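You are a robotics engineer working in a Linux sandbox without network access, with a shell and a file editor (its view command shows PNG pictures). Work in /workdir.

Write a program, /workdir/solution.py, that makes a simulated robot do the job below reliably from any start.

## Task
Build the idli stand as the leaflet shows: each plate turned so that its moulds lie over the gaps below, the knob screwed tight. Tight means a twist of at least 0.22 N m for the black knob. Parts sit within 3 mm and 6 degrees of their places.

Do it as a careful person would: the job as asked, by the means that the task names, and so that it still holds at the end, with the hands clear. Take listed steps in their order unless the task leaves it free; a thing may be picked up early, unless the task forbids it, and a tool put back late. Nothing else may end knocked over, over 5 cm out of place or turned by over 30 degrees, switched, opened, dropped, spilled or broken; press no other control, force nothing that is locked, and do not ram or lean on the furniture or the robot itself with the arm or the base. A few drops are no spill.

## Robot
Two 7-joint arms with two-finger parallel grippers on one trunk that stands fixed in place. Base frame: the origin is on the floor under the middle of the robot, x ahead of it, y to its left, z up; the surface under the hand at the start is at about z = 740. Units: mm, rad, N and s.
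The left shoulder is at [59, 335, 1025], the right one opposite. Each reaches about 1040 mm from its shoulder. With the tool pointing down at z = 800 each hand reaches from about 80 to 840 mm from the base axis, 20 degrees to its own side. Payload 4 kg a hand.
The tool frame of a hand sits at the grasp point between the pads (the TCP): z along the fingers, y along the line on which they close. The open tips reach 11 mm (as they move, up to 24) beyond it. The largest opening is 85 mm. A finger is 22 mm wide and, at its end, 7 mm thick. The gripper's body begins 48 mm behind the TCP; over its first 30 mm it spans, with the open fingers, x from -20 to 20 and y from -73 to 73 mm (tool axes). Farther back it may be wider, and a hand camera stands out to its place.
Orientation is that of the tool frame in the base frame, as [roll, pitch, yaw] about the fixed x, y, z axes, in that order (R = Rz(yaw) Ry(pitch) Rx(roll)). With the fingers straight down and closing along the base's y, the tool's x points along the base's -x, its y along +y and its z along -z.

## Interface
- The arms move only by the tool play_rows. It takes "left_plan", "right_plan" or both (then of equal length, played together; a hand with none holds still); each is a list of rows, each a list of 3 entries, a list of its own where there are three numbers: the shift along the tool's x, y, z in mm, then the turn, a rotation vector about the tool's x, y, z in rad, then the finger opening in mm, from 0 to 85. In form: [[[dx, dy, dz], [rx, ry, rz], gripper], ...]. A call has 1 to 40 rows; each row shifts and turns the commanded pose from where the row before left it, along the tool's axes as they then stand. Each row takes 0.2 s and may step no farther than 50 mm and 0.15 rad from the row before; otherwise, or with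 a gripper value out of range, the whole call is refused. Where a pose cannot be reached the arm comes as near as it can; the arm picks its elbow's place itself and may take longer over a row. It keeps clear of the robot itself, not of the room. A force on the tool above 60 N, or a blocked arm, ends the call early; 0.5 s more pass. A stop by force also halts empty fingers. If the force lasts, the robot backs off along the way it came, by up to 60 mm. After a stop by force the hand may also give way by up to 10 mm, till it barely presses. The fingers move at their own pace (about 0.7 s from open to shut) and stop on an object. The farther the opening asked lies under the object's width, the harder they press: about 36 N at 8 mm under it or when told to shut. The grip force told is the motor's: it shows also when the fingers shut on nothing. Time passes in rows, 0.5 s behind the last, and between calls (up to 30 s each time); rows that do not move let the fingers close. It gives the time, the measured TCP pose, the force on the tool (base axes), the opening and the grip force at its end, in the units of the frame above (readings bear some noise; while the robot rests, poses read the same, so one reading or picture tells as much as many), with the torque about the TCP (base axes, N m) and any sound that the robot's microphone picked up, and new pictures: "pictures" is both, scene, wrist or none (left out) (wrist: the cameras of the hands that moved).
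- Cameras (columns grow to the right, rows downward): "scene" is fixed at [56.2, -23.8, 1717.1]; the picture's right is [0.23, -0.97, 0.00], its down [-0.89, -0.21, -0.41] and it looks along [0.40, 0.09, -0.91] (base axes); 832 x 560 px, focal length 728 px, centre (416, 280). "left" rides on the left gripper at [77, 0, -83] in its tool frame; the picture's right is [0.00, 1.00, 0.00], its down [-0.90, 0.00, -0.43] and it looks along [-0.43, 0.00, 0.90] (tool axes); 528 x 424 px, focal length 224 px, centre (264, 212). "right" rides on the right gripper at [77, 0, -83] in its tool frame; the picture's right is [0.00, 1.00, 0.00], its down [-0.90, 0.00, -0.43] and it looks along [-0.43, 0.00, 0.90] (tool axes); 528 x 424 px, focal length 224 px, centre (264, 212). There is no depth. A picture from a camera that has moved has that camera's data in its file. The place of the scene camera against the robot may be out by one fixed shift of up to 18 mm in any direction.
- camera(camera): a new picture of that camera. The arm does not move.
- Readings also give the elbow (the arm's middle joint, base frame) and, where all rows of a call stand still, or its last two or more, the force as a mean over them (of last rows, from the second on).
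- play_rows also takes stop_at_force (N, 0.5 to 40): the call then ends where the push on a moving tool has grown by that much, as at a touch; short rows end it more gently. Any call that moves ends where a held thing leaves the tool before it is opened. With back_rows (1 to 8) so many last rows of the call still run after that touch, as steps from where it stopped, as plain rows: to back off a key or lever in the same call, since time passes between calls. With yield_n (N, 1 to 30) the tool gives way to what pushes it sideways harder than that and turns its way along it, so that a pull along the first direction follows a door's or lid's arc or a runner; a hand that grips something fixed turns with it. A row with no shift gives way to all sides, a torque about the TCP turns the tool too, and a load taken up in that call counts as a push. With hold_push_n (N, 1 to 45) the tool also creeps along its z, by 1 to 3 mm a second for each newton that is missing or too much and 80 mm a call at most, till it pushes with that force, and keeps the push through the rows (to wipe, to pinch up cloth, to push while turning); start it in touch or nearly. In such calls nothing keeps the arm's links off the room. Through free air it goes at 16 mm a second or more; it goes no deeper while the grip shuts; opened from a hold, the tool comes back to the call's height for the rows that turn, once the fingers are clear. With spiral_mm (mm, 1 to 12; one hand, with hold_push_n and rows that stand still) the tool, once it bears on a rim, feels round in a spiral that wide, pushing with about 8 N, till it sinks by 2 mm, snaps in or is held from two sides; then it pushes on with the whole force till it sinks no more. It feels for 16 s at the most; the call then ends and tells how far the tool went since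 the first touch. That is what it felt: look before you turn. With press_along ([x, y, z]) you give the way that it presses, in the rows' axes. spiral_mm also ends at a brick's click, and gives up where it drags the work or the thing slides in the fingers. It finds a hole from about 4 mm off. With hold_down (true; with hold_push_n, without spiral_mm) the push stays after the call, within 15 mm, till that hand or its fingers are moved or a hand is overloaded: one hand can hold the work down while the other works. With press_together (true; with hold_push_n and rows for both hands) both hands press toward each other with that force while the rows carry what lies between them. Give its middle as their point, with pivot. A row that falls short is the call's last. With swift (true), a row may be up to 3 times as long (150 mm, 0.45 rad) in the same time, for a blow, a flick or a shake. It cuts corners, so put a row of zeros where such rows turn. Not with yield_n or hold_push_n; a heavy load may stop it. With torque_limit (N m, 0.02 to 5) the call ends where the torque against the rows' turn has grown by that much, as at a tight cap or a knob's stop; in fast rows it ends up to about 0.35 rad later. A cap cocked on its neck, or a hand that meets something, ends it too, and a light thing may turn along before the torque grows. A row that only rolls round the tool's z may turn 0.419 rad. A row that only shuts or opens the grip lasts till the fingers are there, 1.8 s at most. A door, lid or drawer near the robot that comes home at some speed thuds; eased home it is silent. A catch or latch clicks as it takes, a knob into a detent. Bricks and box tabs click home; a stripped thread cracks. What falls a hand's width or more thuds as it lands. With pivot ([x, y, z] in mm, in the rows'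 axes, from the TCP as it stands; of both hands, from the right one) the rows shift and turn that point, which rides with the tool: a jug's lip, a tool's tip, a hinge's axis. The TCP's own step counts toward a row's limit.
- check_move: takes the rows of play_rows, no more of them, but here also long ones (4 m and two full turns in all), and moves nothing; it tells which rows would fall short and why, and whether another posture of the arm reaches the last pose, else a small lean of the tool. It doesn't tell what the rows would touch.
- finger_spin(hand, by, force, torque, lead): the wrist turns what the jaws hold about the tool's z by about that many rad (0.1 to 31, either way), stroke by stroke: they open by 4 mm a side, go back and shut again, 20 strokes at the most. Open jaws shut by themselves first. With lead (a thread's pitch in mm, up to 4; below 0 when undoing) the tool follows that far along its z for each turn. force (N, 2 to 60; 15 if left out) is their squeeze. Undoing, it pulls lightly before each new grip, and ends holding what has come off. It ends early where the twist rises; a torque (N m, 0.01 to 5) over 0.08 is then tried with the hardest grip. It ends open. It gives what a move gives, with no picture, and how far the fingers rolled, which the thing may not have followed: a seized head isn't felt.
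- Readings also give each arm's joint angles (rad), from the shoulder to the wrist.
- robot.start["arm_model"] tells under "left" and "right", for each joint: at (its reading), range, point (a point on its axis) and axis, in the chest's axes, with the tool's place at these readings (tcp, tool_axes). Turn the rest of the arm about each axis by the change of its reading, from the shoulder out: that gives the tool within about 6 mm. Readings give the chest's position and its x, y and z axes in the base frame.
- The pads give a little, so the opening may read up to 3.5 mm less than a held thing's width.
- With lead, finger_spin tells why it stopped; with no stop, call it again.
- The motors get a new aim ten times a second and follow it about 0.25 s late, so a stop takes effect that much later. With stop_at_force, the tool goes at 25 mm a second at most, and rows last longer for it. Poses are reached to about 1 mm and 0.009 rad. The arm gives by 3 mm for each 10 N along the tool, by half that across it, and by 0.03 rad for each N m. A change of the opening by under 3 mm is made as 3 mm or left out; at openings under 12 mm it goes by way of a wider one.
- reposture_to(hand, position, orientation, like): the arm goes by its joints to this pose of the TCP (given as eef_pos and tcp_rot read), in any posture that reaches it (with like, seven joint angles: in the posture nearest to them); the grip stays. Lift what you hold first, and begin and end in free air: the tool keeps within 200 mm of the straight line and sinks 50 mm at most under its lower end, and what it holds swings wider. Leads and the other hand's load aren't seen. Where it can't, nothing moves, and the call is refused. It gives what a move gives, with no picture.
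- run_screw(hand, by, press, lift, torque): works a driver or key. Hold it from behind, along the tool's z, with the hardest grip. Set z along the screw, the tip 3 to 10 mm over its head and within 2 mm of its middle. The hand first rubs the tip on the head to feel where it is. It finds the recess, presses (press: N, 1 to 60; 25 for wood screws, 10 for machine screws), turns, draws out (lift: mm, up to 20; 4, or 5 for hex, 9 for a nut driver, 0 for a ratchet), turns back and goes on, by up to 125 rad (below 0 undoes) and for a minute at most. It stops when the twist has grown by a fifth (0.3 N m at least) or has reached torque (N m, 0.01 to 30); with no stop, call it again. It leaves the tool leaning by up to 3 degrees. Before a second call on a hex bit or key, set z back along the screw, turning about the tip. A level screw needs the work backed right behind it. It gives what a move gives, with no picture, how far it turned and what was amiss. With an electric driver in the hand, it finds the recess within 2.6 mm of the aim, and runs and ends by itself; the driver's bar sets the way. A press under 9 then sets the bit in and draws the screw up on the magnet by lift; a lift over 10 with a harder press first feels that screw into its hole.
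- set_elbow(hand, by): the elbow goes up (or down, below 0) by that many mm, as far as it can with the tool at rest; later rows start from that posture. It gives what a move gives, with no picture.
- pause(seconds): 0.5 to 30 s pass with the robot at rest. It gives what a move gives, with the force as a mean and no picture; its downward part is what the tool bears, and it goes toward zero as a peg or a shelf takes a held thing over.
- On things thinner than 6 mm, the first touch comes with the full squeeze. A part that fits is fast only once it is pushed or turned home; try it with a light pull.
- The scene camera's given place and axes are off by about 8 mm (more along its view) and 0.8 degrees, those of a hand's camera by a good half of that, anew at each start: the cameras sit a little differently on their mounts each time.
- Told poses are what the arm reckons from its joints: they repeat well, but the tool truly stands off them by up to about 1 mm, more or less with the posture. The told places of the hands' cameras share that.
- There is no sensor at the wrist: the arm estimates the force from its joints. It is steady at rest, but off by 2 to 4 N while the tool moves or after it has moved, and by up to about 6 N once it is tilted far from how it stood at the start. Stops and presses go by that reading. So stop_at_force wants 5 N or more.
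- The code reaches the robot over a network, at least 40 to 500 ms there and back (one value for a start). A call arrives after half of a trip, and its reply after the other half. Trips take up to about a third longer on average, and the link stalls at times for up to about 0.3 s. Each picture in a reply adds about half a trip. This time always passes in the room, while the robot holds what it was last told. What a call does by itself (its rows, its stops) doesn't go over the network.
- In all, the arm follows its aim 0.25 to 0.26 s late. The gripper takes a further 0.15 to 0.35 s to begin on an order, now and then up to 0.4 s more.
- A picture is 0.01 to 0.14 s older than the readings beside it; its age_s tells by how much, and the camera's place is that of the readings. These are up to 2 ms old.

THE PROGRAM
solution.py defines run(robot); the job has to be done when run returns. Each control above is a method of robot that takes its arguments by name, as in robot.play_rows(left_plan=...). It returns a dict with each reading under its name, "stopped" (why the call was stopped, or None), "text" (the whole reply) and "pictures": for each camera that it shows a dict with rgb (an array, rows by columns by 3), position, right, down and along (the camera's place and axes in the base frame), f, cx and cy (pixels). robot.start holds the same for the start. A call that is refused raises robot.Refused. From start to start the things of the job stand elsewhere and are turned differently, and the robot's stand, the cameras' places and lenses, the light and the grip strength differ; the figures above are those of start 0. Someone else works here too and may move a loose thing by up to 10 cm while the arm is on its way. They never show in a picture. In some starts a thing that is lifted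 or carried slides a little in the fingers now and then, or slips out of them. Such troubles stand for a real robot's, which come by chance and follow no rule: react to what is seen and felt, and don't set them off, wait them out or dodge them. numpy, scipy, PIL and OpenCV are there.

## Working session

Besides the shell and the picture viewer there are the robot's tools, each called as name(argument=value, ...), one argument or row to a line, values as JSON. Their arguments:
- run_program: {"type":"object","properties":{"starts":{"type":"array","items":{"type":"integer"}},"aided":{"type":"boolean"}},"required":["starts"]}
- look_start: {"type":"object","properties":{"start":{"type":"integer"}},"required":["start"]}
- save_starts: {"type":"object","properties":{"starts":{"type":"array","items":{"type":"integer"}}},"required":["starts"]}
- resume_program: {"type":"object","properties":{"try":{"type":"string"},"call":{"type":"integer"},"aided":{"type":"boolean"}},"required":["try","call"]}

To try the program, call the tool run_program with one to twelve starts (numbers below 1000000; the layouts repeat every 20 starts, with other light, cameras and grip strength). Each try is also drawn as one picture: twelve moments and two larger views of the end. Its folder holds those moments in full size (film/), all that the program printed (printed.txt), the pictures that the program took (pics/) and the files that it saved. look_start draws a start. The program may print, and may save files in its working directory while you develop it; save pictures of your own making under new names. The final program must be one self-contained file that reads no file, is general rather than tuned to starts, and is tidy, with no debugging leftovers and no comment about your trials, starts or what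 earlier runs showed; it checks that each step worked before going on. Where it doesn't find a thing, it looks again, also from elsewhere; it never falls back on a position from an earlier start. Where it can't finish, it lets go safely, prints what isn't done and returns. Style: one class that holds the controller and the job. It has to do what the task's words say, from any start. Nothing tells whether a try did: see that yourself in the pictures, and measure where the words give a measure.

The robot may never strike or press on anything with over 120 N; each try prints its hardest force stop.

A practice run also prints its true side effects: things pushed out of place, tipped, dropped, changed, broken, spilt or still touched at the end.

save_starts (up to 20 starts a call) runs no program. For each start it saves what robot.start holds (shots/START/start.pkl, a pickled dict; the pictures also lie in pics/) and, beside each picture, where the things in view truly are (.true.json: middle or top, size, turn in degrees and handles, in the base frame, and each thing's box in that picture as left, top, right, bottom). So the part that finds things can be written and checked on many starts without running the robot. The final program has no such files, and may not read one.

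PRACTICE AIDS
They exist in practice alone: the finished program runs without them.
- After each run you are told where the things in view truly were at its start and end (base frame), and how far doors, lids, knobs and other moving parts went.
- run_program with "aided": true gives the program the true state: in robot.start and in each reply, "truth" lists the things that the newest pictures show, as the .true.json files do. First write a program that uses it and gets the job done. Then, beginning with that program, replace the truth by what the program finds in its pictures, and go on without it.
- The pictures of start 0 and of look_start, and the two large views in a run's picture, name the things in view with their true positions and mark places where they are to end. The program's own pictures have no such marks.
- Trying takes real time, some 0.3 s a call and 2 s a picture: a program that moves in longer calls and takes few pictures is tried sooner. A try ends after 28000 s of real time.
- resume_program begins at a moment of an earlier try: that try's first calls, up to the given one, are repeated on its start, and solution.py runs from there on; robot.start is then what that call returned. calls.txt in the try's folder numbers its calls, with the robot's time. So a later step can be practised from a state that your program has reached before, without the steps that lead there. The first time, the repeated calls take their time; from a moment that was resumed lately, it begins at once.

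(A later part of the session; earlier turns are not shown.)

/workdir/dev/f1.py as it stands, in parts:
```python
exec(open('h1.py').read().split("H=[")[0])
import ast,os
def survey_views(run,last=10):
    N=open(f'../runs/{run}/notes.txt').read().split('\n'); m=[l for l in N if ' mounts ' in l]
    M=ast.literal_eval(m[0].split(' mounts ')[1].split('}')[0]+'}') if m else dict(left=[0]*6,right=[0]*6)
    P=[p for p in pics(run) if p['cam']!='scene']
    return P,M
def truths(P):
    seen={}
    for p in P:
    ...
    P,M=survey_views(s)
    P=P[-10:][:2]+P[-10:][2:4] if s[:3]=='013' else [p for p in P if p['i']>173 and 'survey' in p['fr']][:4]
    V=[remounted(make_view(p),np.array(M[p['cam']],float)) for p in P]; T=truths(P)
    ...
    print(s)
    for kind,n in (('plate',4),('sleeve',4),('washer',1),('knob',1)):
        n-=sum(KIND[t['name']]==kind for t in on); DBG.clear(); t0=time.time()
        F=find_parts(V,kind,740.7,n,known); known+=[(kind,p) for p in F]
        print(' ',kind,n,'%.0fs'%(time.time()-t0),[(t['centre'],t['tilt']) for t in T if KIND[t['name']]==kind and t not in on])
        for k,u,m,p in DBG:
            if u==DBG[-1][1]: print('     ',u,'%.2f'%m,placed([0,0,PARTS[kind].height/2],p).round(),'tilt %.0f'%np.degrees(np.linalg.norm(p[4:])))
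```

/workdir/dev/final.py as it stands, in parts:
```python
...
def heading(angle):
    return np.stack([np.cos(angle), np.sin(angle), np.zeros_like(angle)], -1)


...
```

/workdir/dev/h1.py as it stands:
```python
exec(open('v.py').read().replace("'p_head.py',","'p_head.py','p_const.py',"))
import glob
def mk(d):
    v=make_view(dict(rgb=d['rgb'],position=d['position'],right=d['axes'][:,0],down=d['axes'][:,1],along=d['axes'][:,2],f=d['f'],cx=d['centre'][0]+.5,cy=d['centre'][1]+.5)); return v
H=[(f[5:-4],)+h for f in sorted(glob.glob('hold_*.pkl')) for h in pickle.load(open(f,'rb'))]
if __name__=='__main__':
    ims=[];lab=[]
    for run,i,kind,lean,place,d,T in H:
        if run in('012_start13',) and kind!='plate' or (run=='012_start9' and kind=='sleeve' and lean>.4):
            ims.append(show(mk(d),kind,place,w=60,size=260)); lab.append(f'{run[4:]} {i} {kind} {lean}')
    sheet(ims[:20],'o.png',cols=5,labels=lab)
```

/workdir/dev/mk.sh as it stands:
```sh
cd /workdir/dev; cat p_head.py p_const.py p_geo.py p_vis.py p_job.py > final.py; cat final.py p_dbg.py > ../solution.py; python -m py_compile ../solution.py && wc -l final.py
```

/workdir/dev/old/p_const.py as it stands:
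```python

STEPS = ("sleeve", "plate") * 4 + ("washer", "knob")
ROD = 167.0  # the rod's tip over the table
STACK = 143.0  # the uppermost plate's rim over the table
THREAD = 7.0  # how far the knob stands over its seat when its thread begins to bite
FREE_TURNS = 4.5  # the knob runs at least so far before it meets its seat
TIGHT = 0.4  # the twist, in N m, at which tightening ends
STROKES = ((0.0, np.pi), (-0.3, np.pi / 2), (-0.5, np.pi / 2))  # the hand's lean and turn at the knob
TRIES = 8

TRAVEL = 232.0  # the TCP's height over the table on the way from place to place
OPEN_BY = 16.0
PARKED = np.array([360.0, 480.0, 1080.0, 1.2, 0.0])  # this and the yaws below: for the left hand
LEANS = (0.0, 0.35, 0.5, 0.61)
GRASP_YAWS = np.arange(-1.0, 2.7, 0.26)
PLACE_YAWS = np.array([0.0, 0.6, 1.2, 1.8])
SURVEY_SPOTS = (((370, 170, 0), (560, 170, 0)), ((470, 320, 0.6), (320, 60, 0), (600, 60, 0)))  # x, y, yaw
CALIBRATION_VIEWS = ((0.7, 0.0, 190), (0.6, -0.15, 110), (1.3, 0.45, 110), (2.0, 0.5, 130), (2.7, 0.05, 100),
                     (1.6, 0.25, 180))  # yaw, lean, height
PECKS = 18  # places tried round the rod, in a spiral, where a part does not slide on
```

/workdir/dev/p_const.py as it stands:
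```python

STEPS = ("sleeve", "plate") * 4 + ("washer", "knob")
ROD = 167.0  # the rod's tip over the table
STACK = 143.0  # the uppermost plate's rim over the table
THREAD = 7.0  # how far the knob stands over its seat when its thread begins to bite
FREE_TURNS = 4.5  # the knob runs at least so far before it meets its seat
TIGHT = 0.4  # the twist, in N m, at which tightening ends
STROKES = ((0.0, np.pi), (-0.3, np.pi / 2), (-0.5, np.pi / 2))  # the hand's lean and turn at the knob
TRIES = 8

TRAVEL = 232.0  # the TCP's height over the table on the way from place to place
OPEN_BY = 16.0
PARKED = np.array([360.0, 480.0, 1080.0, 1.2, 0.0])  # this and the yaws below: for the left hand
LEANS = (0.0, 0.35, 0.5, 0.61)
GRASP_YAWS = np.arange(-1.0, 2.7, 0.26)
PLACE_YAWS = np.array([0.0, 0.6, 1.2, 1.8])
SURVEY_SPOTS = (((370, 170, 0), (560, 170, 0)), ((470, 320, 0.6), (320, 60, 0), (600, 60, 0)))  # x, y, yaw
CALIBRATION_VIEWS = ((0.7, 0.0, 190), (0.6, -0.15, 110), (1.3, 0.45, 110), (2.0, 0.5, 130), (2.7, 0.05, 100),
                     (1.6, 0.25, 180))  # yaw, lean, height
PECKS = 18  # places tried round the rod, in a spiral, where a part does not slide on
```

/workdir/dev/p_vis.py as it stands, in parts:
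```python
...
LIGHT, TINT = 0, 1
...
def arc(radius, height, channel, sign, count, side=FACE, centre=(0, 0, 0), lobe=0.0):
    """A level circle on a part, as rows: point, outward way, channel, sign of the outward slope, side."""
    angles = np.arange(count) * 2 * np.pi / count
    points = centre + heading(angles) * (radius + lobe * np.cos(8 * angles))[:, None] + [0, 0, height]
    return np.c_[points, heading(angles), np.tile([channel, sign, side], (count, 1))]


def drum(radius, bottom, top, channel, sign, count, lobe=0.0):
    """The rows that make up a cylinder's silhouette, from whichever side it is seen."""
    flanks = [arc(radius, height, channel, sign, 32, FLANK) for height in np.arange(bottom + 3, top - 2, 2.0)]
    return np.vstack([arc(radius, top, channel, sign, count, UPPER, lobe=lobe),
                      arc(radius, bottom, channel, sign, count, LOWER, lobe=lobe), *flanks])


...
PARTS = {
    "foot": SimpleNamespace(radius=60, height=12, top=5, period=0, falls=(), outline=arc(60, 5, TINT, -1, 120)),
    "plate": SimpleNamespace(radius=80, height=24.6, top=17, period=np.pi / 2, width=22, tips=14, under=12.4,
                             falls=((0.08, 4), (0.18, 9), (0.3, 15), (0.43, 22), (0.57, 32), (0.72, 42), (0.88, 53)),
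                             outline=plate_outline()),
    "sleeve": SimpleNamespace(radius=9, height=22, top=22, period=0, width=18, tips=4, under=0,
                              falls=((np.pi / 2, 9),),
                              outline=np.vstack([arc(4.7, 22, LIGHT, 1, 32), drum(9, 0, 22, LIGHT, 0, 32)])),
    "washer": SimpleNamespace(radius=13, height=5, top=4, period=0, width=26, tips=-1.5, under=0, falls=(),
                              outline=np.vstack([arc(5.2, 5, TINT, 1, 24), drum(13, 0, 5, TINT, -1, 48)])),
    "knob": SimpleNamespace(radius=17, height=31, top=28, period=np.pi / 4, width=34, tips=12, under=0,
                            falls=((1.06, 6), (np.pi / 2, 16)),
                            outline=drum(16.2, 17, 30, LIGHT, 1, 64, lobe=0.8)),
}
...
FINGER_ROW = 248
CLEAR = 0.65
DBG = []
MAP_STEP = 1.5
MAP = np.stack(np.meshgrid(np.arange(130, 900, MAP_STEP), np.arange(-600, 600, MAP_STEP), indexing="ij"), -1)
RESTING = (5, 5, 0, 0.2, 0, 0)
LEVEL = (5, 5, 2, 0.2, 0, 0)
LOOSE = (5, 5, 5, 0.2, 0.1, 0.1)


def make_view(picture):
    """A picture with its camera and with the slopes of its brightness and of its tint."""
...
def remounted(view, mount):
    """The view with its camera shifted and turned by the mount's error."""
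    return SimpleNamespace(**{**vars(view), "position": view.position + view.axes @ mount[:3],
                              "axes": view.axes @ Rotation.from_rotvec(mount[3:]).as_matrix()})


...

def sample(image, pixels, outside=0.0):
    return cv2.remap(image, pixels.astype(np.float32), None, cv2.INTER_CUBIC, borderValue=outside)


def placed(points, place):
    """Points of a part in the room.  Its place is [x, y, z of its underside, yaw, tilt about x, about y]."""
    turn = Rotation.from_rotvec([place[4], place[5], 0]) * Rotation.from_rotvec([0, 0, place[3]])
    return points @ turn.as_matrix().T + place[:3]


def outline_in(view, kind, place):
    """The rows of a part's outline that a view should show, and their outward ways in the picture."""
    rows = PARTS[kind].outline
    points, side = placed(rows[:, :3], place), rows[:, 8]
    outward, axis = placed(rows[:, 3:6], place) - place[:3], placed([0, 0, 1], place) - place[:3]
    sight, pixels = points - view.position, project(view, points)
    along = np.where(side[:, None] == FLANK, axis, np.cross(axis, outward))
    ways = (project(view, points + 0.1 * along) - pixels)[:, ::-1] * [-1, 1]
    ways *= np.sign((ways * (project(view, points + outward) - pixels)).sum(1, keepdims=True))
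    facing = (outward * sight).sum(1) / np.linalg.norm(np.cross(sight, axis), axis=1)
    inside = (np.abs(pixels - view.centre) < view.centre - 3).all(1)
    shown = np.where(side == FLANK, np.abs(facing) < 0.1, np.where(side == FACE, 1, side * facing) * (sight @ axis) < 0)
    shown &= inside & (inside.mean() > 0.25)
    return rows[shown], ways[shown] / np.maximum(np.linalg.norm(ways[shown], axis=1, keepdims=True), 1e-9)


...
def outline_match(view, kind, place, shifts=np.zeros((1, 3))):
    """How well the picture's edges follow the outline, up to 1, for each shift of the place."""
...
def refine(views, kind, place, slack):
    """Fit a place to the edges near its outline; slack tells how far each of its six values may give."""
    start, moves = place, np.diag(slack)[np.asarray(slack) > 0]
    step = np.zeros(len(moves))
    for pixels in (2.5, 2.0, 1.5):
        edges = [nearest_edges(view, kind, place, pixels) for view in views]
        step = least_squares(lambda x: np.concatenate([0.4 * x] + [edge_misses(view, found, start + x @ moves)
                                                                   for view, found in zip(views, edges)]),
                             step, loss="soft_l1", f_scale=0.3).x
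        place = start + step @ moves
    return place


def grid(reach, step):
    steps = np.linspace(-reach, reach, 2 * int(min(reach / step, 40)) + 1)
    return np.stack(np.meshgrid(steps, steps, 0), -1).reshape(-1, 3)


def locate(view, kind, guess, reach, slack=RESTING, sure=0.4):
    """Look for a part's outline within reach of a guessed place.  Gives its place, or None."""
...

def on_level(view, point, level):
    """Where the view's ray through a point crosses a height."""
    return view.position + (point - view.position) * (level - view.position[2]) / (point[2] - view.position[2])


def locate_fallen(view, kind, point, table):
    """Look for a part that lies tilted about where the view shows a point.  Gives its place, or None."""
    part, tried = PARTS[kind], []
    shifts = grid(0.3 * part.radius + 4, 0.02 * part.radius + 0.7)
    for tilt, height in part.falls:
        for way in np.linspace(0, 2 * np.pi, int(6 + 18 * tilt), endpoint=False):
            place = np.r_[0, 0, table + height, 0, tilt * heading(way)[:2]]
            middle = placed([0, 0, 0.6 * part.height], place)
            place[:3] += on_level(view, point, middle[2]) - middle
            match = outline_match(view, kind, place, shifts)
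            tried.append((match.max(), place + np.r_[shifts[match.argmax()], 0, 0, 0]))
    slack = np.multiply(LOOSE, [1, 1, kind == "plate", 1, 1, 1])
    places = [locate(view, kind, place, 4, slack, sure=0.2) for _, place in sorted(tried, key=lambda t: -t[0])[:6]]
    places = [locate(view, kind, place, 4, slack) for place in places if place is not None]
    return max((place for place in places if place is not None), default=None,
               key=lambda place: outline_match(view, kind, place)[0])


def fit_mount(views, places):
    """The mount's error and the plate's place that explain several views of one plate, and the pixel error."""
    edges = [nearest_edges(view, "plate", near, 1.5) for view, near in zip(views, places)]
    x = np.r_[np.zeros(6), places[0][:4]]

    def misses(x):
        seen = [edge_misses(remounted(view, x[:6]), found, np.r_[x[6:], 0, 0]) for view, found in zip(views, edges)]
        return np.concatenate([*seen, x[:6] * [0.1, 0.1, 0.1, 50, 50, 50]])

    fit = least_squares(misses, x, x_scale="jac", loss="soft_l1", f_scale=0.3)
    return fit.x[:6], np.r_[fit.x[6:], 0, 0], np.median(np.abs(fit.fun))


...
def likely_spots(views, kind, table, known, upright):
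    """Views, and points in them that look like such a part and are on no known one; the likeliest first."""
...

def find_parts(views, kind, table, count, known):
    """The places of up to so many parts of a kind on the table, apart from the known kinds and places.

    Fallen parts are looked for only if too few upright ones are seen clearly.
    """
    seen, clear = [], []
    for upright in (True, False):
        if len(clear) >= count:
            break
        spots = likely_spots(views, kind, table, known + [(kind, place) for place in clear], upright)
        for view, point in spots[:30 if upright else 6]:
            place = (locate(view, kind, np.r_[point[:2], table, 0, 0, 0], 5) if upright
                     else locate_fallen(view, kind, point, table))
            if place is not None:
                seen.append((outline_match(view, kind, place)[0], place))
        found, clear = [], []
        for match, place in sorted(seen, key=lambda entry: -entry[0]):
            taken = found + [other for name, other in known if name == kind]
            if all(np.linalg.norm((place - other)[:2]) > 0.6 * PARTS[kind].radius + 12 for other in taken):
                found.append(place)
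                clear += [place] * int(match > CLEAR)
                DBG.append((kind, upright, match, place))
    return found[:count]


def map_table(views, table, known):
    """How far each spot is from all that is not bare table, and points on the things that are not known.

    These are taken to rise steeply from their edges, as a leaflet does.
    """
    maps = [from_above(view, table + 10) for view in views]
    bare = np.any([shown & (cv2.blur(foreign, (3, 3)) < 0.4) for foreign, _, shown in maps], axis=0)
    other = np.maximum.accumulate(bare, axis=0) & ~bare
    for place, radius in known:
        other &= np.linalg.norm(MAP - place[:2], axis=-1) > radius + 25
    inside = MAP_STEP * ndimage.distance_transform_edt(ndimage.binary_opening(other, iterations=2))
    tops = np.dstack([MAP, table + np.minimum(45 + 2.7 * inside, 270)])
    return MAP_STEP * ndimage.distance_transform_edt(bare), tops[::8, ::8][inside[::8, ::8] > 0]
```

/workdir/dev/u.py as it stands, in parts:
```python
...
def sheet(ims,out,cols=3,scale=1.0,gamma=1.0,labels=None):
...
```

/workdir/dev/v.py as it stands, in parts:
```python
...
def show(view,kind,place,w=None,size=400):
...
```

```bash
cd /workdir/dev; python - <<'E'
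s=open('p_vis.py').read()
s=s.replace('''def sample(image, pixels, outside=0.0):
    return cv2.remap(image, pixels.astype(np.float32), None, cv2.INTER_CUBIC, borderValue=outside)
''','''def sample(image, pixels):
    if not pixels.size:
        return np.zeros(pixels.shape[:2] + image.shape[2:])
    return cv2.remap(image, pixels.astype(np.float32), None, cv2.INTER_CUBIC)
''')
s=s.replace('''tips=12, under=0,
                            falls=((1.06, 6), (np.pi / 2, 16)),
''','''tips=12, under=0, falls=(),
''')
a=s.index('def locate_fallen'); b=s.index('def fit_mount')
s=s[:a]+'''def locate_fallen(view, kind, point, table):
    """The places in which a tilted part may lie, about where the view shows a point."""
    part, tried = PARTS[kind], []
    shifts = grid(0.3 * part.radius + 4, 0.02 * part.radius + 0.7)
    for tilt, height in part.falls:
        for way in np.linspace(0, 2 * np.pi, int(6 + 18 * tilt), endpoint=False):
            place = np.r_[0, 0, table + height, 0, tilt * heading(way)[:2]]
            middle = placed([0, 0, 0.6 * part.height], place)
            place[:3] += on_level(view, point, middle[2]) - middle
            match = outline_match(view, kind, place, shifts)
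            tried.append((-match.max(), place + np.r_[shifts[match.argmax()], 0, 0, 0]))
    places = [place for _, place in sorted(tried, key=lambda entry: entry[0])[:6]]
    for sure in (0.2, 0.4):
        places = [locate(view, kind, place, 4, part.give, sure) for place in places if place is not None]
    return places


'''+s[b:]
a=s.index('def find_parts'); b=s.index('def map_table')
s=s[:a]+'''def add_best(found, kind, rated, least):
    """Add the best rated places to those found, but no part twice."""
    for rating, place in sorted(rated, key=lambda entry: -entry[0]):
        apart = all(np.linalg.norm((place - other)[:2]) > 0.6 * PARTS[kind].radius + 12 for other in found)
        DBG.append((kind, least, rating, place, apart))
        if rating > least and apart:
            found.append(place)


def find_parts(views, kind, table, count, known, thorough):
    """The places of up to so many parts of a kind on the table, apart from the known kinds and places.

    A thorough search also finds parts that are tilted or less clearly seen, if two views agree on them.
    """
    found = [place for other, place in known if other == kind]
    first = len(found)
    seen = [(view, locate(view, kind, np.r_[point[:2], table, 0, 0, 0], 5))
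            for view, point in likely_spots(views, kind, table, known, True)[:30]]
    seen = [(outline_match(view, kind, place)[0], place) for view, place in seen if place is not None]
    add_best(found, kind, seen, 0.7)
    if thorough and len(found) < first + count:
        places = [place for _, place in seen]
        for view, point in likely_spots(views, kind, table, known + [(kind, place) for place in found], False)[:8]:
            places += [place for place in locate_fallen(view, kind, point, table) if place is not None]
        matches = [sorted(outline_match(view, kind, place, grid(2, 1)).max() for view in views) for place in places]
        add_best(found, kind, [(match[-2], place) for match, place in zip(matches, places)], 0.5)
    return found[first:first + count]


'''+s[b:]
s=s.replace('CLEAR = 0.65\n','')
s=s.replace('''RESTING = (5, 5, 0, 0.2, 0, 0)
LEVEL = (5, 5, 2, 0.2, 0, 0)
LOOSE = (5, 5, 5, 0.2, 0.1, 0.1)
''','''RESTING = (5, 5, 0, 0.2, 0, 0)  # how far each value of a place may give in a fit
LEVEL = (5, 5, 2, 0.2, 0, 0)
LYING = (5, 5, 0, 0, 0.05, 0.05)
LOOSE = (5, 5, 5, 0.2, 0.1, 0.1)
''').replace('part.give, sure','LOOSE if kind == "plate" else LYING, sure')
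open('p_vis.py','w').write(s)
s=open('f1.py').read()
s=s.replace("P[-10:][:2]+P[-10:][2:4] if","P[-10:] if").replace("n,known);","n,known,True);")
s=s.replace("""        for k,u,m,p in DBG:
            if u==DBG[-1][1]: print""","""        for k,u,m,p,ap in DBG:
            if ap and m>.35: print""")
open('f1.py','w').write(s)
E
(python f1.py 013_start0 013_start2 013_start6 > a.txt & python f1.py 013_start4 011_start1 > b.txt; wait); cat a.txt b.txt
```

```text
013_start0
  plate 2 33s [([409.0, 98.0, 761.0], 12), ([316.0, -232.0, 752.0], 0)]
      0.7 0.92 [ 315. -231.  753.] tilt 0
      0.7 0.61 [409.  98. 753.] tilt 0
      0.7 0.57 [410.  97. 753.] tilt 0
      0.7 0.47 [411.  99. 753.] tilt 0
      0.5 0.86 [411.  97. 762.] tilt 11
  sleeve 1 2s [([268.0, 4.0, 751.0], 0)]
      0.7 0.91 [268.   4. 752.] tilt 0
      0.7 0.46 [470. 495. 752.] tilt 0
      0.7 0.46 [469. 493. 752.] tilt 0
      0.7 0.46 [470. 495. 752.] tilt 0
      0.7 0.42 [468. 500. 752.] tilt 0
      0.7 0.41 [537.  92. 752.] tilt 0
      0.7 0.41 [464. 503. 752.] tilt 0
  washer 1 3s [([460.0, -5.0, 799.0], 4)]
  knob 1 2s [([397.0, -72.0, 755.0], 0)]
      0.7 0.95 [397. -72. 756.] tilt 0
013_start2
  plate 4 3s [([383.0, 199.0, 752.0], 0), ([370.0, -251.0, 752.0], 0), ([598.0, 236.0, 752.0], 0), ([581.0, -152.0, 752.0], 0)]
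      0.7 0.95 [ 370. -251.  753.] tilt 0
      0.7 0.88 [383. 200. 753.] tilt 0
      0.7 0.87 [598. 237. 753.] tilt 0
      0.7 0.85 [ 580. -152.  753.] tilt 0
  sleeve 3 11s [([198.0, 67.0, 57.0], 0), ([482.0, -82.0, 751.0], 0), ([515.0, -67.0, 748.0], 90)]
      0.7 0.92 [482. -82. 752.] tilt 0
      0.7 0.66 [582.  42. 752.] tilt 0
      0.7 0.47 [361. 560. 752.] tilt 0
      0.7 0.45 [517. 452. 752.] tilt 0
      0.7 0.42 [573.  39. 752.] tilt 0
      0.7 0.40 [323. 542. 752.] tilt 0
      0.5 0.70 [516. 446. 749.] tilt 96
      0.5 0.68 [527. 457. 748.] tilt 98
      0.5 0.67 [527. 458. 747.] tilt 102
      0.5 0.65 [515. -70. 751.] tilt 85
      0.5 0.64 [513. -61. 750.] tilt 89
      0.5 0.61 [582.  42. 752.] tilt 0
      0.5 0.47 [515. 456. 749.] tilt 94
      0.5 0.45 [517. -56. 752.] tilt 80
  washer 1 2s [([532.0, 24.0, 742.0], 0)]
      0.7 0.99 [532.  24. 743.] tilt 0
  knob 1 3s [([581.0, 40.0, 758.0], 169)]
      0.7 0.91 [578.  45. 756.] tilt 0
      0.7 0.45 [512. 439. 756.] tilt 0
013_start6
  plate 4 3s [([340.0, 300.0, 752.0], 0), ([339.0, -111.0, 752.0], 0), ([575.0, 276.0, 752.0], 180), ([540.0, -146.0, 752.0], 0)]
      0.7 0.96 [341. 300. 753.] tilt 0
      0.7 0.95 [ 339. -111.  753.] tilt 0
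      0.7 0.93 [ 540. -146.  753.] tilt 0
      0.7 0.88 [575. 274. 753.] tilt 0
  sleeve 3 12s [([406.0, -228.0, 8.0], 90), ([399.0, 75.0, 751.0], 0), ([412.0, 51.0, 756.0], 0)]
      0.7 0.87 [399.  75. 752.] tilt 0
      0.7 0.85 [411.  51. 752.] tilt 0
      0.5 0.58 [470. 608. 747.] tilt 103
      0.5 0.57 [474. 609. 750.] tilt 88
      0.5 0.54 [370.  97. 748.] tilt 99
      0.5 0.50 [392. 534. 745.] tilt 113
      0.5 0.46 [373. 584. 745.] tilt 114
      0.5 0.45 [406. 521. 745.] tilt 117
      0.5 0.44 [373.  93. 750.] tilt 89
      0.5 0.43 [374. 599. 748.] tilt 98
      0.5 0.38 [405. 523. 747.] tilt 105
      0.5 0.37 [403. 519. 752.] tilt 80
      0.5 0.36 [375. 597. 750.] tilt 87
  washer 1 4s [([419.0, 47.0, 742.0], 0)]
      0.7 0.64 [419.  48. 743.] tilt 0
      0.5 0.69 [419.  48. 743.] tilt 0
  knob 1 2s [([373.0, 81.0, 755.0], 0)]
      0.7 0.94 [373.  81. 756.] tilt 0
013_start4
  plate 2 34s [([402.0, 117.0, 793.0], 42), ([530.0, 207.0, 752.0], 0)]
      0.7 0.93 [531. 207. 753.] tilt 0
      0.5 0.74 [404. 117. 794.] tilt 42
      0.5 0.41 [ 482. -443.  795.] tilt 53
  sleeve 1 12s [([496.0, -11.0, 786.0], 99)]
      0.7 0.50 [472. 499. 752.] tilt 0
      0.7 0.49 [463. -59. 752.] tilt 0
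      0.7 0.49 [466. 503. 752.] tilt 0
      0.7 0.47 [495.  79. 752.] tilt 0
      0.7 0.47 [469. 499. 752.] tilt 0
      0.7 0.47 [469. 499. 752.] tilt 0
      0.7 0.43 [468. 496. 752.] tilt 0
      0.7 0.43 [468. 496. 752.] tilt 0
      0.7 0.41 [311. 609. 752.] tilt 0
      0.7 0.41 [468. 505. 752.] tilt 0
      0.5 0.72 [468. 498. 751.] tilt 84
      0.5 0.69 [476. 510. 748.] tilt 98
      0.5 0.69 [476. 511. 748.] tilt 100
      0.5 0.57 [381. 529. 745.] tilt 116
      0.5 0.44 [492. 401. 746.] tilt 108
      0.5 0.42 [495.  79. 752.] tilt 0
      0.5 0.42 [505. 402. 748.] tilt 101
      0.5 0.41 [492. 399. 748.] tilt 97
      0.5 0.40 [463. -59. 752.] tilt 0
      0.5 0.39 [506. 401. 749.] tilt 94
  washer 1 2s [([325.0, 29.0, 742.0], 0)]
      0.7 0.99 [327.  29. 743.] tilt 0
  knob 1 4s [([395.0, 2.0, 814.0], 63)]
011_start1
  plate 3 30s [([327.0, 192.0, 752.0], 0), ([393.0, -90.0, 770.0], 20), ([556.0, 209.0, 752.0], 0)]
      0.7 0.93 [332. 194. 753.] tilt 0
      0.7 0.89 [560. 213. 753.] tilt 0
      0.7 0.53 [390. -86. 753.] tilt 0
      0.5 0.73 [399. -87. 766.] tilt 20
  sleeve 2 1s [([306.0, 53.0, 751.0], 0), ([537.0, 85.0, 751.0], 0)]
      0.7 0.86 [311.  58. 752.] tilt 0
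      0.7 0.85 [542.  90. 752.] tilt 0
      0.7 0.42 [470. 496. 752.] tilt 0
  washer 1 1s [([557.0, -32.0, 742.0], 0)]
      0.7 0.99 [552. -30. 743.] tilt 0
  knob 1 1s [([258.0, 21.0, 755.0], 0)]
      0.7 0.93 [264.  26. 756.] tilt 0
```

```bash
cd /workdir/dev; cat > f2.py <<'E'
exec(open('f1.py').read().split("if __name__")[0])
S=PARTS['sleeve']; bore=arc(4.7,22,LIGHT,1,32)
O={'tint':np.vstack([bore,drum(9,0,22,TINT,-1,32)]),'uns':np.vstack([bore,drum(9,0,22,LIGHT,0,32)]),'mix':np.vstack([bore,drum(9,0,22,LIGHT,0,32),drum(9,0,22,TINT,-1,32)])}
P,M=survey_views('013_start2'); P=P[-10:]
V=[remounted(make_view(p),np.array(M[p['cam']],float)) for p in P]
ims=[];lab=[]
for name in O:
    S.outline=O[name]; R=[]
    known=[('sleeve',np.r_[482,-82,740,0,0,0]),('foot',np.r_[596,-32,740,0,0,0])]+[('plate',np.r_[x,y,740,0,0,0]) for x,y in((383,199),(370,-251),(598,236),(581,-152))]
    for view,point in likely_spots(V,'sleeve',740.7,known,False)[:14]:
        pl=[p for p in locate_fallen(view,'sleeve',point,740.7) if p is not None]
        if not pl: continue
        p=max(pl,key=lambda p:outline_match(view,'sleeve',p)[0])
        m=np.array([outline_match(v,'sleeve',p,grid(2,1)).max() for v in V])
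        print(name,placed([0,0,11],p).round(),'%.0f %.0f'%(np.degrees(np.linalg.norm(p[4:])),np.degrees(np.arctan2(p[5],p[4]))),m)
        if abs(p[1]+67)<20: R.append((m.sum(),p))
    p=max(R,key=lambda r:r[0])[1]
    for v in V: ims.append(show(v,'sleeve',p,w=20,size=140))
sheet(ims,'o.png',cols=10)
E
python f2.py
```

```text
tint [518. 450. 751.] 85 149 [0.79 0.63 0.   0.   0.72 0.8  0.58 0.   0.73 0.  ]
tint [515. 458. 747.] 104 94 [0.27 0.72 0.   0.   0.45 0.29 0.53 0.   0.17 0.  ]
tint [517. -66. 750.] 89 -74 [0.51 0.54 0.57 0.4  0.24 0.66 0.48 0.61 0.5  0.51]
tint [519. 446. 749.] 93 146 [0.79 0.6  0.   0.   0.78 0.69 0.48 0.   0.6  0.  ]
tint [520. -69. 744.] 122 87 [0.55 0.5  0.47 0.42 0.33 0.72 0.54 0.44 0.6  0.42]
tint [517. -67. 744.] 121 -61 [0.51 0.55 0.27 0.57 0.46 0.57 0.57 0.43 0.39 0.6 ]
tint [515. -67. 750.] 90 104 [0.54 0.33 0.5  0.62 0.16 0.66 0.42 0.59 0.51 0.31]
tint [514. -67. 741.] 146 -78 [0.39 0.44 0.45 0.63 0.29 0.52 0.45 0.45 0.43 0.68]
tint [514. -67. 751.] 83 -86 [0.51 0.33 0.62 0.51 0.31 0.62 0.24 0.64 0.54 0.32]
tint [581.  46. 747.] 102 98 [0.51 0.55 0.35 0.5  0.46 0.47 0.58 0.46 0.55 0.59]
tint [582.  46. 744.] 120 95 [0.51 0.54 0.33 0.47 0.41 0.5  0.59 0.42 0.48 0.55]
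tint [432. 395. 751.] 85 -153 [0.39 0.5  0.   0.   0.41 0.39 0.62 0.   0.41 0.  ]
tint [439. 387. 748.] 97 -145 [0.42 0.52 0.   0.   0.43 0.48 0.54 0.   0.42 0.  ]
uns [527. 457. 748.] 98 -142 [0.8  0.2  0.   0.   0.44 0.68 0.13 0.   0.39 0.  ]
uns [515. 456. 747.] 102 -111 [0.08 0.77 0.   0.   0.35 0.11 0.5  0.   0.26 0.  ]
uns [517. -62. 746.] 110 -60 [0.55 0.69 0.43 0.48 0.62 0.34 0.49 0.38 0.33 0.56]
uns [520. 446. 749.] 94 144 [0.54 0.45 0.   0.   0.75 0.57 0.38 0.   0.51 0.  ]
uns [513. -61. 751.] 83 95 [0.56 0.41 0.43 0.48 0.6  0.61 0.39 0.4  0.44 0.36]
uns [512. -60. 751.] 82 -65 [0.52 0.52 0.45 0.34 0.47 0.55 0.52 0.48 0.46 0.32]
uns [516. -71. 751.] 81 101 [0.43 0.26 0.56 0.55 0.69 0.47 0.4  0.59 0.52 0.42]
uns [513. -61. 750.] 88 -78 [0.53 0.62 0.59 0.36 0.53 0.65 0.5  0.55 0.54 0.52]
uns [514. -68. 751.] 83 -73 [0.51 0.5  0.67 0.43 0.36 0.59 0.52 0.64 0.52 0.31]
uns [575.  41. 750.] 91 161 [0.31 0.25 0.51 0.53 0.22 0.44 0.34 0.42 0.58 0.62]
uns [579.  43. 748.] 98 64 [0.36 0.53 0.38 0.62 0.32 0.47 0.65 0.37 0.55 0.44]
uns [430. 401. 747.] 106 -155 [0.31 0.59 0.   0.   0.44 0.38 0.76 0.   0.37 0.  ]
uns [435. 482. 749.] 92 153 [0.46 0.44 0.   0.   0.42 0.35 0.   0.   0.   0.  ]
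uns [435. 395. 746.] 112 -148 [0.26 0.6  0.   0.   0.46 0.31 0.61 0.   0.31 0.  ]
mix [527. 456. 749.] 95 -141 [0.75 0.21 0.   0.   0.5  0.67 0.01 0.   0.37 0.  ]
mix [516. 456. 748.] 101 -112 [0.19 0.74 0.   0.   0.44 0.25 0.46 0.   0.28 0.  ]
mix [515. -60. 750.] 88 -75 [0.49 0.55 0.39 0.35 0.4  0.6  0.4  0.46 0.43 0.42]
mix [520. 445. 749.] 95 142 [0.66 0.49 0.   0.   0.75 0.63 0.4  0.   0.53 0.  ]
mix [520. -68. 743.] 126 68 [0.62 0.55 0.28 0.35 0.49 0.52 0.47 0.34 0.36 0.4 ]
mix [516. -65. 749.] 94 -76 [0.49 0.58 0.59 0.4  0.42 0.63 0.47 0.58 0.51 0.56]
mix [514. -67. 750.] 88 97 [0.55 0.37 0.52 0.54 0.44 0.62 0.36 0.57 0.54 0.38]
mix [515. -66. 749.] 92 -76 [0.5  0.57 0.6  0.43 0.35 0.63 0.47 0.59 0.52 0.54]
mix [515. -67. 749.] 93 -76 [0.51 0.55 0.6  0.42 0.33 0.59 0.47 0.6  0.52 0.55]
mix [580.  49. 742.] 132 126 [0.47 0.35 0.5  0.4  0.34 0.45 0.46 0.36 0.48 0.61]
mix [578.  42. 752.] 78 -105 [0.2  0.47 0.41 0.44 0.29 0.25 0.58 0.39 0.44 0.51]
mix [431. 399. 748.] 97 -155 [0.36 0.54 0.   0.   0.42 0.39 0.68 0.   0.42 0.  ]
mix [449. 376. 747.] 104 -142 [0.4  0.55 0.   0.   0.42 0.45 0.58 0.   0.38 0.  ]
```

View /workdir/dev/o.png

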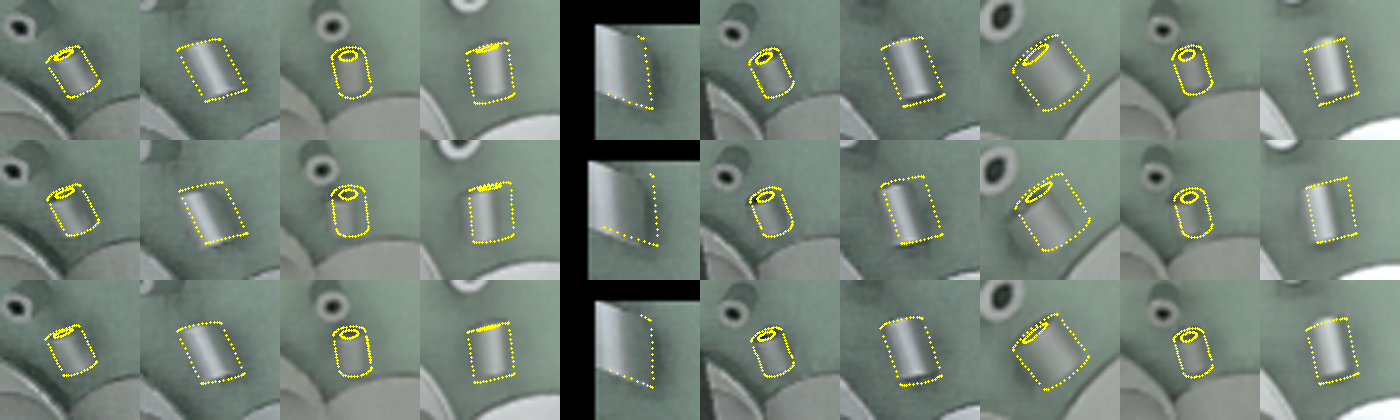

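```bash
cd /workdir/dev; python - <<'E'
import glob,numpy as np
R={}
for f in sorted(glob.glob('../runs/01[123]_*/notes.txt')):
    for l in open(f):
        l=l.split()
        if l[1]=='thread': R.setdefault(l[2],[]).append(float(l[5]))
for k in R: print(k,np.sort(R[k]))
E
cat sim.py
```

```text
# offline check of the planner on the 20 layouts, with true places
import pickle,json,sys,time
exec(open('/workdir/dev/final.py').read())
np.set_printoptions(suppress=True,linewidth=200,precision=2)
KIND={'spacer sleeve':'sleeve','idli plate':'plate','red washer':'washer','black knob':'knob','idli stand foot':'foot'}
class R: pass
def nearest(model,pose,like):
    q=like.copy()
    for it in range(60):
        tcp,tool,places,axes=arm_chain(model,q[None]); goal=tool_axes(pose[3],pose[4])
        miss=np.r_[(pose[:3]-tcp[0])/300,np.cross(tool[0],goal,axis=0).sum(1)/2]
        J=np.concatenate([np.cross(axes[0],tcp[0]-places[0])/300,axes[0]],1).T; Ji=np.linalg.pinv(J)
        q=q+0.5*(Ji@miss+(np.eye(7)-Ji@J)@(like-q))
    return q
def layout(s):
    T={tuple(t['centre']):t for c in ('left','right','scene') for t in (lambda j:j if isinstance(j,list) else j['things'])(json.load(open(f'/workdir/shots/{s}/pics/000_{c}.true.json')))}
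    return list(T.values())
def setup(s):
    r=R(); r.start=dict(pickle.load(open(f'/workdir/shots/{s}/start.pkl','rb'))); J=IdliStand(r); T=layout(s)
    def park(h):
        pose=PARKED*[1,SIDE[h],1,SIDE[h],1]; q=nearest(J.models[h],pose,EASY_POSTURE); J.state[h+'_joint angles']=q; J.aim[h]=pose
        tcp,_,pl,_=arm_chain(J.models[h],q[None]); J.parked_arm[h]=arm_points(tcp,pl)[0]; J.working=None
    J.park=park; park('left'); park('right')
    for t in T:
        if t['name'] in KIND: J.loose.setdefault(KIND[t['name']],[]).append(np.r_[t['centre'][:2],740,np.radians(t['yaw']),0,0])
    J.top=J.loose.pop('foot')[0]
    V=[make_view(r.start['pictures'][h]) for h in HANDS]
    L=[t for t in T if t['name']=='leaflet']; lx=min([t['centre'][0] for t in L]+[880])-100
    J.clutter=np.array([[lx+d,y,740+min(45+2.7*d,270)] for d in range(0,150,12) for y in range(-500,500,12)],float)
    J.room=np.full(MAP.shape[:2],100.); J.room[(MAP[...,0]<240)|(MAP[...,0]>lx-50)]=0
    return J
def follow(J,h,path):
    q,st=arm_follow(J.models[h],J.joints(h),np.array([[J.aim[h],*path]]),J.parked_arm[HANDS[h=='left']]); J.state[h+'_joint angles']=q[0]; J.aim[h]=path[-1]; return st[0]
if __name__=='__main__':
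  for s in map(int,sys.argv[1:]) if sys.argv[1:] else range(20):
    J=setup(s); out=[]; t0=time.time()
    cal=[]
    for h in HANDS:
        tours=[[pose_for(p[:3]+[0,0,ht],[0,0,20],SIDE[h]*y,l) for y,l,ht in CALIBRATION_VIEWS] for p in J.loose['plate']]
        cal.append(J.strains(h,tours).min()); cal.append(J.strains(h,[[np.array([x,SIDE[h]*y,1050,SIDE[h]*w,0]) for sp in SURVEY_SPOTS for x,y,w in sp]])[0])
    def do(p):
        J.use(p.hand); P=J.path(p); follow(J,p.hand,P+[P[3]]); J.loose[p.kind]=[o for o in J.loose[p.kind] if o is not p.place]
    def aside(kind,places):
        p=J.plan(kind,places,J.free_spots(kind))
        if p is None: out.append('NOASIDE'); return False
        do(p); J.loose[kind].append(np.r_[p.point,p.place[3]+p.end-p.yaw,0,0]); out.append(f'[aside {kind[0]} {p.strain:.1f}]'); return True
    J.move_aside=aside; J.survey=lambda:None
    while J.to_do:
        kind=J.to_do[0]
        if not J.loose.get(kind): out.append('miss'); break
        p=J.plan(kind,J.loose[kind],[J.seat_for(kind)])
        if p is None and J.working: J.park(J.working); out.append('park'); continue
        if p is None:
            if len(out)<20 and aside(kind,J.loose[kind]): continue
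            break
        seat,turned=J.seat_for(kind); do(p); out.append(f'{kind[0]}{p.hand[0].upper()}{p.lean:.1f}/{p.strain:.1f}')
        J.to_do.pop(0)
        if kind!='knob': J.seat+=PARTS[kind].height-PARTS[kind].under
        if kind=='plate': J.top=np.r_[seat,p.place[3]+p.end-p.yaw,0,0]
        if len(J.to_do)==9: J.make_room()
    J.plan_strokes()
    print(s,J.top[:2],np.round(cal,1),' '.join(out),round(time.time()-t0))Traceback (most recent call last):
  File "<stdin>", line 6, in <module>
ValueError: could not convert string to float: 'True'
```

```bash
cd /workdir/dev; python - <<'E'
import glob,numpy as np
R={}
np.set_printoptions(linewidth=200)
for f in sorted(glob.glob('../runs/01[23]_*/notes.txt')):
    for l in open(f):
        l=l.split()
        if l[1]=='thread': R.setdefault(l[2],[]).append(float(l[-1]))
for k in R: print(k,np.sort(R[k]))
E
```

```text
sleeve [-2.600e+00 -2.600e+00 -2.400e+00 -2.300e+00 -1.900e+00 -1.700e+00 -1.600e+00 -1.500e+00 -1.500e+00 -1.500e+00 -1.500e+00 -1.500e+00 -1.400e+00 -1.400e+00 -1.400e+00 -1.300e+00 -1.300e+00 -1.300e+00
 -1.200e+00 -1.100e+00 -1.100e+00 -1.100e+00 -1.000e+00 -1.000e+00 -1.000e+00 -1.000e+00 -1.000e+00 -1.000e+00 -9.000e-01 -9.000e-01 -9.000e-01 -8.000e-01 -8.000e-01 -7.000e-01 -7.000e-01 -7.000e-01
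 -7.000e-01 -6.000e-01 -6.000e-01 -6.000e-01 -5.000e-01 -5.000e-01 -5.000e-01 -4.000e-01 -4.000e-01 -4.000e-01 -3.000e-01 -3.000e-01 -3.000e-01 -1.000e-01 -1.000e-01 -1.000e-01 -0.000e+00 -0.000e+00
 -0.000e+00  2.000e-01  6.720e+01  6.920e+01  6.970e+01  7.010e+01  7.020e+01  7.040e+01  7.060e+01  7.060e+01  7.090e+01  7.100e+01  8.430e+01  8.560e+01  8.590e+01  8.590e+01  1.043e+02  1.056e+02
  1.382e+02  1.383e+02  1.390e+02  1.394e+02  1.396e+02  1.541e+02  1.543e+02  1.545e+02]
plate [-2.8 -2.5 -2.2 -2.1 -1.6 -1.6 -1.4 -1.3 -1.2 -1.2 -1.1 -1.1 -1.1 -1.  -1.  -1.  -0.9 -0.9 -0.9 -0.9 -0.8 -0.8 -0.8 -0.7 -0.7 -0.7 -0.6 -0.6 -0.6 -0.6 -0.5 -0.5 -0.4 -0.4 -0.3 -0.3 -0.2 -0.2 -0.2
 -0.2  0.   0.  -0.   0.   0.1  0.1  0.2  0.2  0.4  0.6  0.6 81.9]
washer [-1.7 -1.6 -1.5 -1.  -0.8 -0.5 -0.4 -0.2  0.4  0.5  2.3]
knob [-3.7 -3.5 -2.7 -2.6 -2.5 -2.4 -2.  -1.5 -1.5 -0.9 -0.9  5.4  5.7  5.9  5.9  6.1]
```

```bash
cd /workdir/dev; python - <<'E'
s=open('p_vis.py').read()
s=s.replace('''outline=np.vstack([arc(4.7, 22, LIGHT, 1, 32), drum(9, 0, 22, LIGHT, 0, 32)])),''','''outline=np.vstack([arc(4.7, 22, LIGHT, 1, 48), drum(9, 0, 22, LIGHT, 0, 32),
                                                 drum(9, 0, 22, TINT, -1, 32)])),''')
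s=s.replace('''RESTING = (5, 5, 0, 0.2, 0, 0)  # how far each value of a place may give in a fit
LEVEL = (5, 5, 2, 0.2, 0, 0)
LYING = (5, 5, 0, 0, 0.05, 0.05)
LOOSE = (5, 5, 5, 0.2, 0.1, 0.1)
''','''RESTING = (5, 5, 0, 0.2, 0, 0)  # how far a place may give in a fit: x, y, z, yaw, along and across its tilt
LEVEL = (5, 5, 2, 0.2, 0, 0)
LYING = (5, 5, 0, 0, 0, 0.2)
LOOSE = (5, 5, 5, 0.2, 0.1, 0.1)
''')
s=s.replace('''def outline_in(view''','''def axis_of(place):
    return placed([0, 0, 1], place) - place[:3]


def askew(place):
    return np.linalg.norm(place[4:]) > 0.05


def outline_in(view''')
s=s.replace("placed(rows[:, 3:6], place) - place[:3], placed([0, 0, 1], place) - place[:3]","placed(rows[:, 3:6], place) - place[:3], axis_of(place)")
s=s.replace('''    """Fit a place to the edges near its outline; slack tells how far each of its six values may give."""
    start, moves = place, np.diag(slack)[np.asarray(slack) > 0]
    step''','''    """Fit a place to the edges near its outline, as far as the slack lets it give."""
    start, moves = place, np.diag(slack)[np.asarray(slack) > 0]
    way = np.arctan2(place[5], place[4])
    moves[:, 4:] = moves[:, 4:] @ heading(way + np.array([0, np.pi / 2]))[:, :2]
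    step''')
s=s.replace('''def on_level(''','''def drop_of(view, kind, place):
    """How far under a place the view shows the part, or None if it does not show it."""
    drops = np.arange(-8, 12, 0.5)
    match = outline_match(view, kind, place, np.outer(drops, [0, 0, -1]))
    return drops[match.argmax()] if match.max() > 0.22 else None


def on_level(''')
a=s.index('def add_best'); b=s.index('def map_table')
s=s[:a]+'''def add_best(found, kind, rated, least):
    """Add the best rated places to those found, but no part twice."""
    for rating, place in sorted(rated, key=lambda entry: -entry[0]):
        apart = all(np.linalg.norm((place - other)[:2]) > 0.6 * PARTS[kind].radius + 12 for other in found)
        if rating > least and apart:
            found.append(place)


def find_parts(views, kind, table, count, known, thorough):
    """The places of up to so many parts of a kind on the table, apart from the known kinds and places.

    A thorough search also finds parts that are tilted or not clearly seen, if the views agree on them.
    """
    found = [place for other, place in known if other == kind]
    first = len(found)
    seen = [(view, locate(view, kind, np.r_[point[:2], table, 0, 0, 0], 5))
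            for view, point in likely_spots(views, kind, table, known, True)[:30]]
    seen = [(outline_match(view, kind, place)[0], place) for view, place in seen if place is not None]
    add_best(found, kind, seen, 0.67)
    if thorough and len(found) < first + count:
        places = [place for _, place in seen]
        for view, point in likely_spots(views, kind, table, known + [(kind, place) for place in found], False)[:12]:
            places += [place for place in locate_fallen(view, kind, point, table) if place is not None]
        agreed = [np.mean([outline_match(view, kind, place, grid(2, 1)).max() for view in views]) for place in places]
        add_best(found, kind, zip(agreed, places), 0.33)
    return found[first:first + count]


'''+s[b:]
s=s.replace('DBG = []\n','')
open('p_vis.py','w').write(s)
s=open('f1.py').read()
s=s.replace("import ast,os","""import ast,os
DBG=[]; _ab=add_best
def add_best(found,kind,rated,least):
    rated=sorted(rated,key=lambda e:-e[0]); n=len(found); F=list(found); _ab(found,kind,rated,least); 
    for r,p in rated:
        ap=all(np.linalg.norm((p-o)[:2])>0.6*PARTS[kind].radius+12 for o in F); DBG.append((kind,least,r,p,ap))
        if ap: F.append(p)
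""").replace("(('plate',4),('sleeve',4),('washer',1),('knob',1))","(('plate',4),('knob',1),('washer',1),('sleeve',4))").replace("m>.35","m>u-.2")
open('f1.py','w').write(s)
E
(python f1.py 013_start0 013_start2 013_start6 > a.txt & python f1.py 013_start4 011_start1 013_start5 > b.txt; wait); cat a.txt b.txt
cat > h2.py <<'E'
exec(open('h1.py').read().split("if __name__")[0])
R={}
for run,i,kind,lean,place,d,T in H:
    v=mk(d); z=drop_of(v,kind,place); R.setdefault(kind,[]).append((99 if z is None else z,outline_match(v,kind,place-[0,0,z or 0,0,0,0])[0]))
for k in R:
    a=np.array(R[k]); print(k,np.sort(a[:,0])[[0,1,2,-5,-4,-3,-2,-1]],np.sort(a[:,1])[:6])
E
python h2.py
```

```text
013_start0
  plate 2 44s [([409.0, 98.0, 761.0], 12), ([316.0, -232.0, 752.0], 0)]
      0.67 0.92 [ 315. -231.  753.] tilt 0
      0.67 0.61 [409.  98. 753.] tilt 0
      0.33 0.72 [411.  97. 761.] tilt 11
  knob 1 2s [([397.0, -72.0, 755.0], 0)]
      0.67 0.95 [397. -72. 756.] tilt 0
  washer 1 3s [([460.0, -5.0, 799.0], 4)]
  sleeve 1 3s [([268.0, 4.0, 751.0], 0)]
      0.67 0.89 [268.   4. 752.] tilt 0
      0.67 0.53 [469. 493. 752.] tilt 0
013_start2
  plate 4 3s [([383.0, 199.0, 752.0], 0), ([370.0, -251.0, 752.0], 0), ([598.0, 236.0, 752.0], 0), ([581.0, -152.0, 752.0], 0)]
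      0.67 0.95 [ 370. -251.  753.] tilt 0
      0.67 0.88 [383. 200. 753.] tilt 0
      0.67 0.87 [598. 237. 753.] tilt 0
      0.67 0.85 [ 580. -152.  753.] tilt 0
  knob 1 2s [([581.0, 40.0, 758.0], 169)]
      0.67 0.91 [578.  45. 756.] tilt 0
  washer 1 2s [([532.0, 24.0, 742.0], 0)]
      0.67 0.99 [532.  24. 743.] tilt 0
  sleeve 3 14s [([198.0, 67.0, 57.0], 0), ([482.0, -82.0, 751.0], 0), ([515.0, -67.0, 748.0], 90)]
      0.67 0.90 [482. -82. 752.] tilt 0
      0.67 0.49 [517. 451. 752.] tilt 0
      0.67 0.48 [361. 559. 752.] tilt 0
      0.33 0.54 [515. -66. 749.] tilt 96
      0.33 0.52 [516. -65. 749.] tilt 91
      0.33 0.38 [517. 448. 750.] tilt 90
      0.33 0.37 [574.  39. 752.] tilt 0
      0.33 0.28 [434. 394. 748.] tilt 99
      0.33 0.26 [527. 456. 749.] tilt 94
      0.33 0.25 [525. 457. 750.] tilt 90
      0.33 0.23 [447. 377. 749.] tilt 93
      0.33 0.16 [428. 405. 750.] tilt 90
013_start6
  plate 4 3s [([340.0, 300.0, 752.0], 0), ([339.0, -111.0, 752.0], 0), ([575.0, 276.0, 752.0], 180), ([540.0, -146.0, 752.0], 0)]
      0.67 0.96 [341. 300. 753.] tilt 0
      0.67 0.95 [ 339. -111.  753.] tilt 0
      0.67 0.93 [ 540. -146.  753.] tilt 0
      0.67 0.88 [575. 274. 753.] tilt 0
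  knob 1 2s [([373.0, 81.0, 755.0], 0)]
      0.67 0.94 [373.  81. 756.] tilt 0
  washer 1 3s [([419.0, 47.0, 742.0], 0)]
      0.67 0.64 [419.  48. 743.] tilt 0
      0.33 0.56 [419.  48. 743.] tilt 0
  sleeve 3 15s [([406.0, -228.0, 8.0], 90), ([399.0, 75.0, 751.0], 0), ([412.0, 51.0, 756.0], 0)]
      0.67 0.70 [399.  75. 752.] tilt 0
      0.67 0.66 [411.  53. 752.] tilt 0
      0.33 0.53 [419.  48. 749.] tilt 93
      0.33 0.45 [411.  53. 752.] tilt 0
      0.33 0.21 [386. 543. 748.] tilt 100
      0.33 0.18 [404. 520. 748.] tilt 101
      0.33 0.18 [469. 606. 749.] tilt 92
      0.33 0.18 [473. 610. 750.] tilt 90
      0.33 0.15 [ 521. -425.  752.] tilt 0
      0.33 0.14 [425. 503. 749.] tilt 91
013_start4
  plate 2 45s [([402.0, 117.0, 793.0], 42), ([530.0, 207.0, 752.0], 0)]
      0.67 0.93 [531. 207. 753.] tilt 0
      0.33 0.48 [404. 117. 794.] tilt 42
      0.33 0.15 [ 482. -443.  795.] tilt 53
  knob 1 4s [([395.0, 2.0, 814.0], 63)]
  washer 1 1s [([325.0, 29.0, 742.0], 0)]
      0.67 0.99 [327.  29. 743.] tilt 0
  sleeve 1 13s [([496.0, -11.0, 786.0], 99)]
      0.67 0.55 [469. 495. 752.] tilt 0
      0.33 0.27 [468. 498. 750.] tilt 91
      0.33 0.24 [505. 401. 749.] tilt 92
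      0.33 0.24 [532. 419. 750.] tilt 90
      0.33 0.22 [469. 503. 750.] tilt 90
      0.33 0.22 [475. 508. 750.] tilt 91
      0.33 0.20 [375. 496. 750.] tilt 91
      0.33 0.19 [378. 516. 750.] tilt 90
      0.33 0.19 [385. 446. 749.] tilt 95
      0.33 0.18 [408. 416. 747.] tilt 106
      0.33 0.13 [481. 521. 744.] tilt 123
011_start1
  plate 3 35s [([327.0, 192.0, 752.0], 0), ([393.0, -90.0, 770.0], 20), ([556.0, 209.0, 752.0], 0)]
      0.67 0.93 [332. 194. 753.] tilt 0
      0.67 0.89 [560. 213. 753.] tilt 0
      0.67 0.53 [390. -86. 753.] tilt 0
      0.33 0.54 [399. -87. 766.] tilt 20
      0.33 0.22 [ 382. -536.  785.] tilt 43
  knob 1 1s [([258.0, 21.0, 755.0], 0)]
      0.67 0.93 [264.  26. 756.] tilt 0
  washer 1 1s [([557.0, -32.0, 742.0], 0)]
      0.67 0.99 [552. -30. 743.] tilt 0
  sleeve 2 1s [([306.0, 53.0, 751.0], 0), ([537.0, 85.0, 751.0], 0)]
      0.67 0.85 [542.  90. 752.] tilt 0
      0.67 0.84 [312.  57. 752.] tilt 0
      0.67 0.52 [469. 496. 752.] tilt 0
013_start5
  plate 4 2s [([333.0, 205.0, 752.0], 0), ([357.0, -192.0, 752.0], 0), ([559.0, 120.0, 756.0], 4), ([540.0, -231.0, 752.0], 0)]
      0.67 0.96 [332. 206. 753.] tilt 0
      0.67 0.93 [ 539. -231.  753.] tilt 0
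      0.67 0.91 [ 356. -192.  753.] tilt 0
      0.67 0.87 [559. 121. 753.] tilt 0
  knob 1 2s [([343.0, -10.0, 755.0], 0)]
      0.67 0.96 [343. -11. 756.] tilt 0
  washer 1 2s [([480.0, 33.0, 742.0], 0)]
      0.67 0.99 [480.  33. 743.] tilt 0
  sleeve 3 2s [([251.0, 29.0, 751.0], 0), ([375.0, -89.0, 751.0], 0), ([406.0, -6.0, 751.0], 0)]
      0.67 0.96 [252.  29. 752.] tilt 0
      0.67 0.86 [407.  -6. 752.] tilt 0
      0.67 0.83 [376. -87. 752.] tilt 0
      0.67 0.54 [465. 497. 752.] tilt 0
sleeve [-1.  -1.  -1.   0.5  0.5  0.5  1.   7. ] [0.32 0.34 0.38 0.38 0.4  0.4 ]
plate [-1.5 -1.  -0.5  1.   1.5  1.5  5.   7. ] [0.38 0.39 0.4  0.42 0.43 0.43]
washer [0.  0.  0.5 1.5 1.5 2.  2.  2. ] [0.81 0.83 0.83 0.83 0.83 0.84]
knob [-1.  -0.5 -0.5  0.   0.5  0.5  0.5  1. ] [0.38 0.4  0.46 0.49 0.5  0.51]
```

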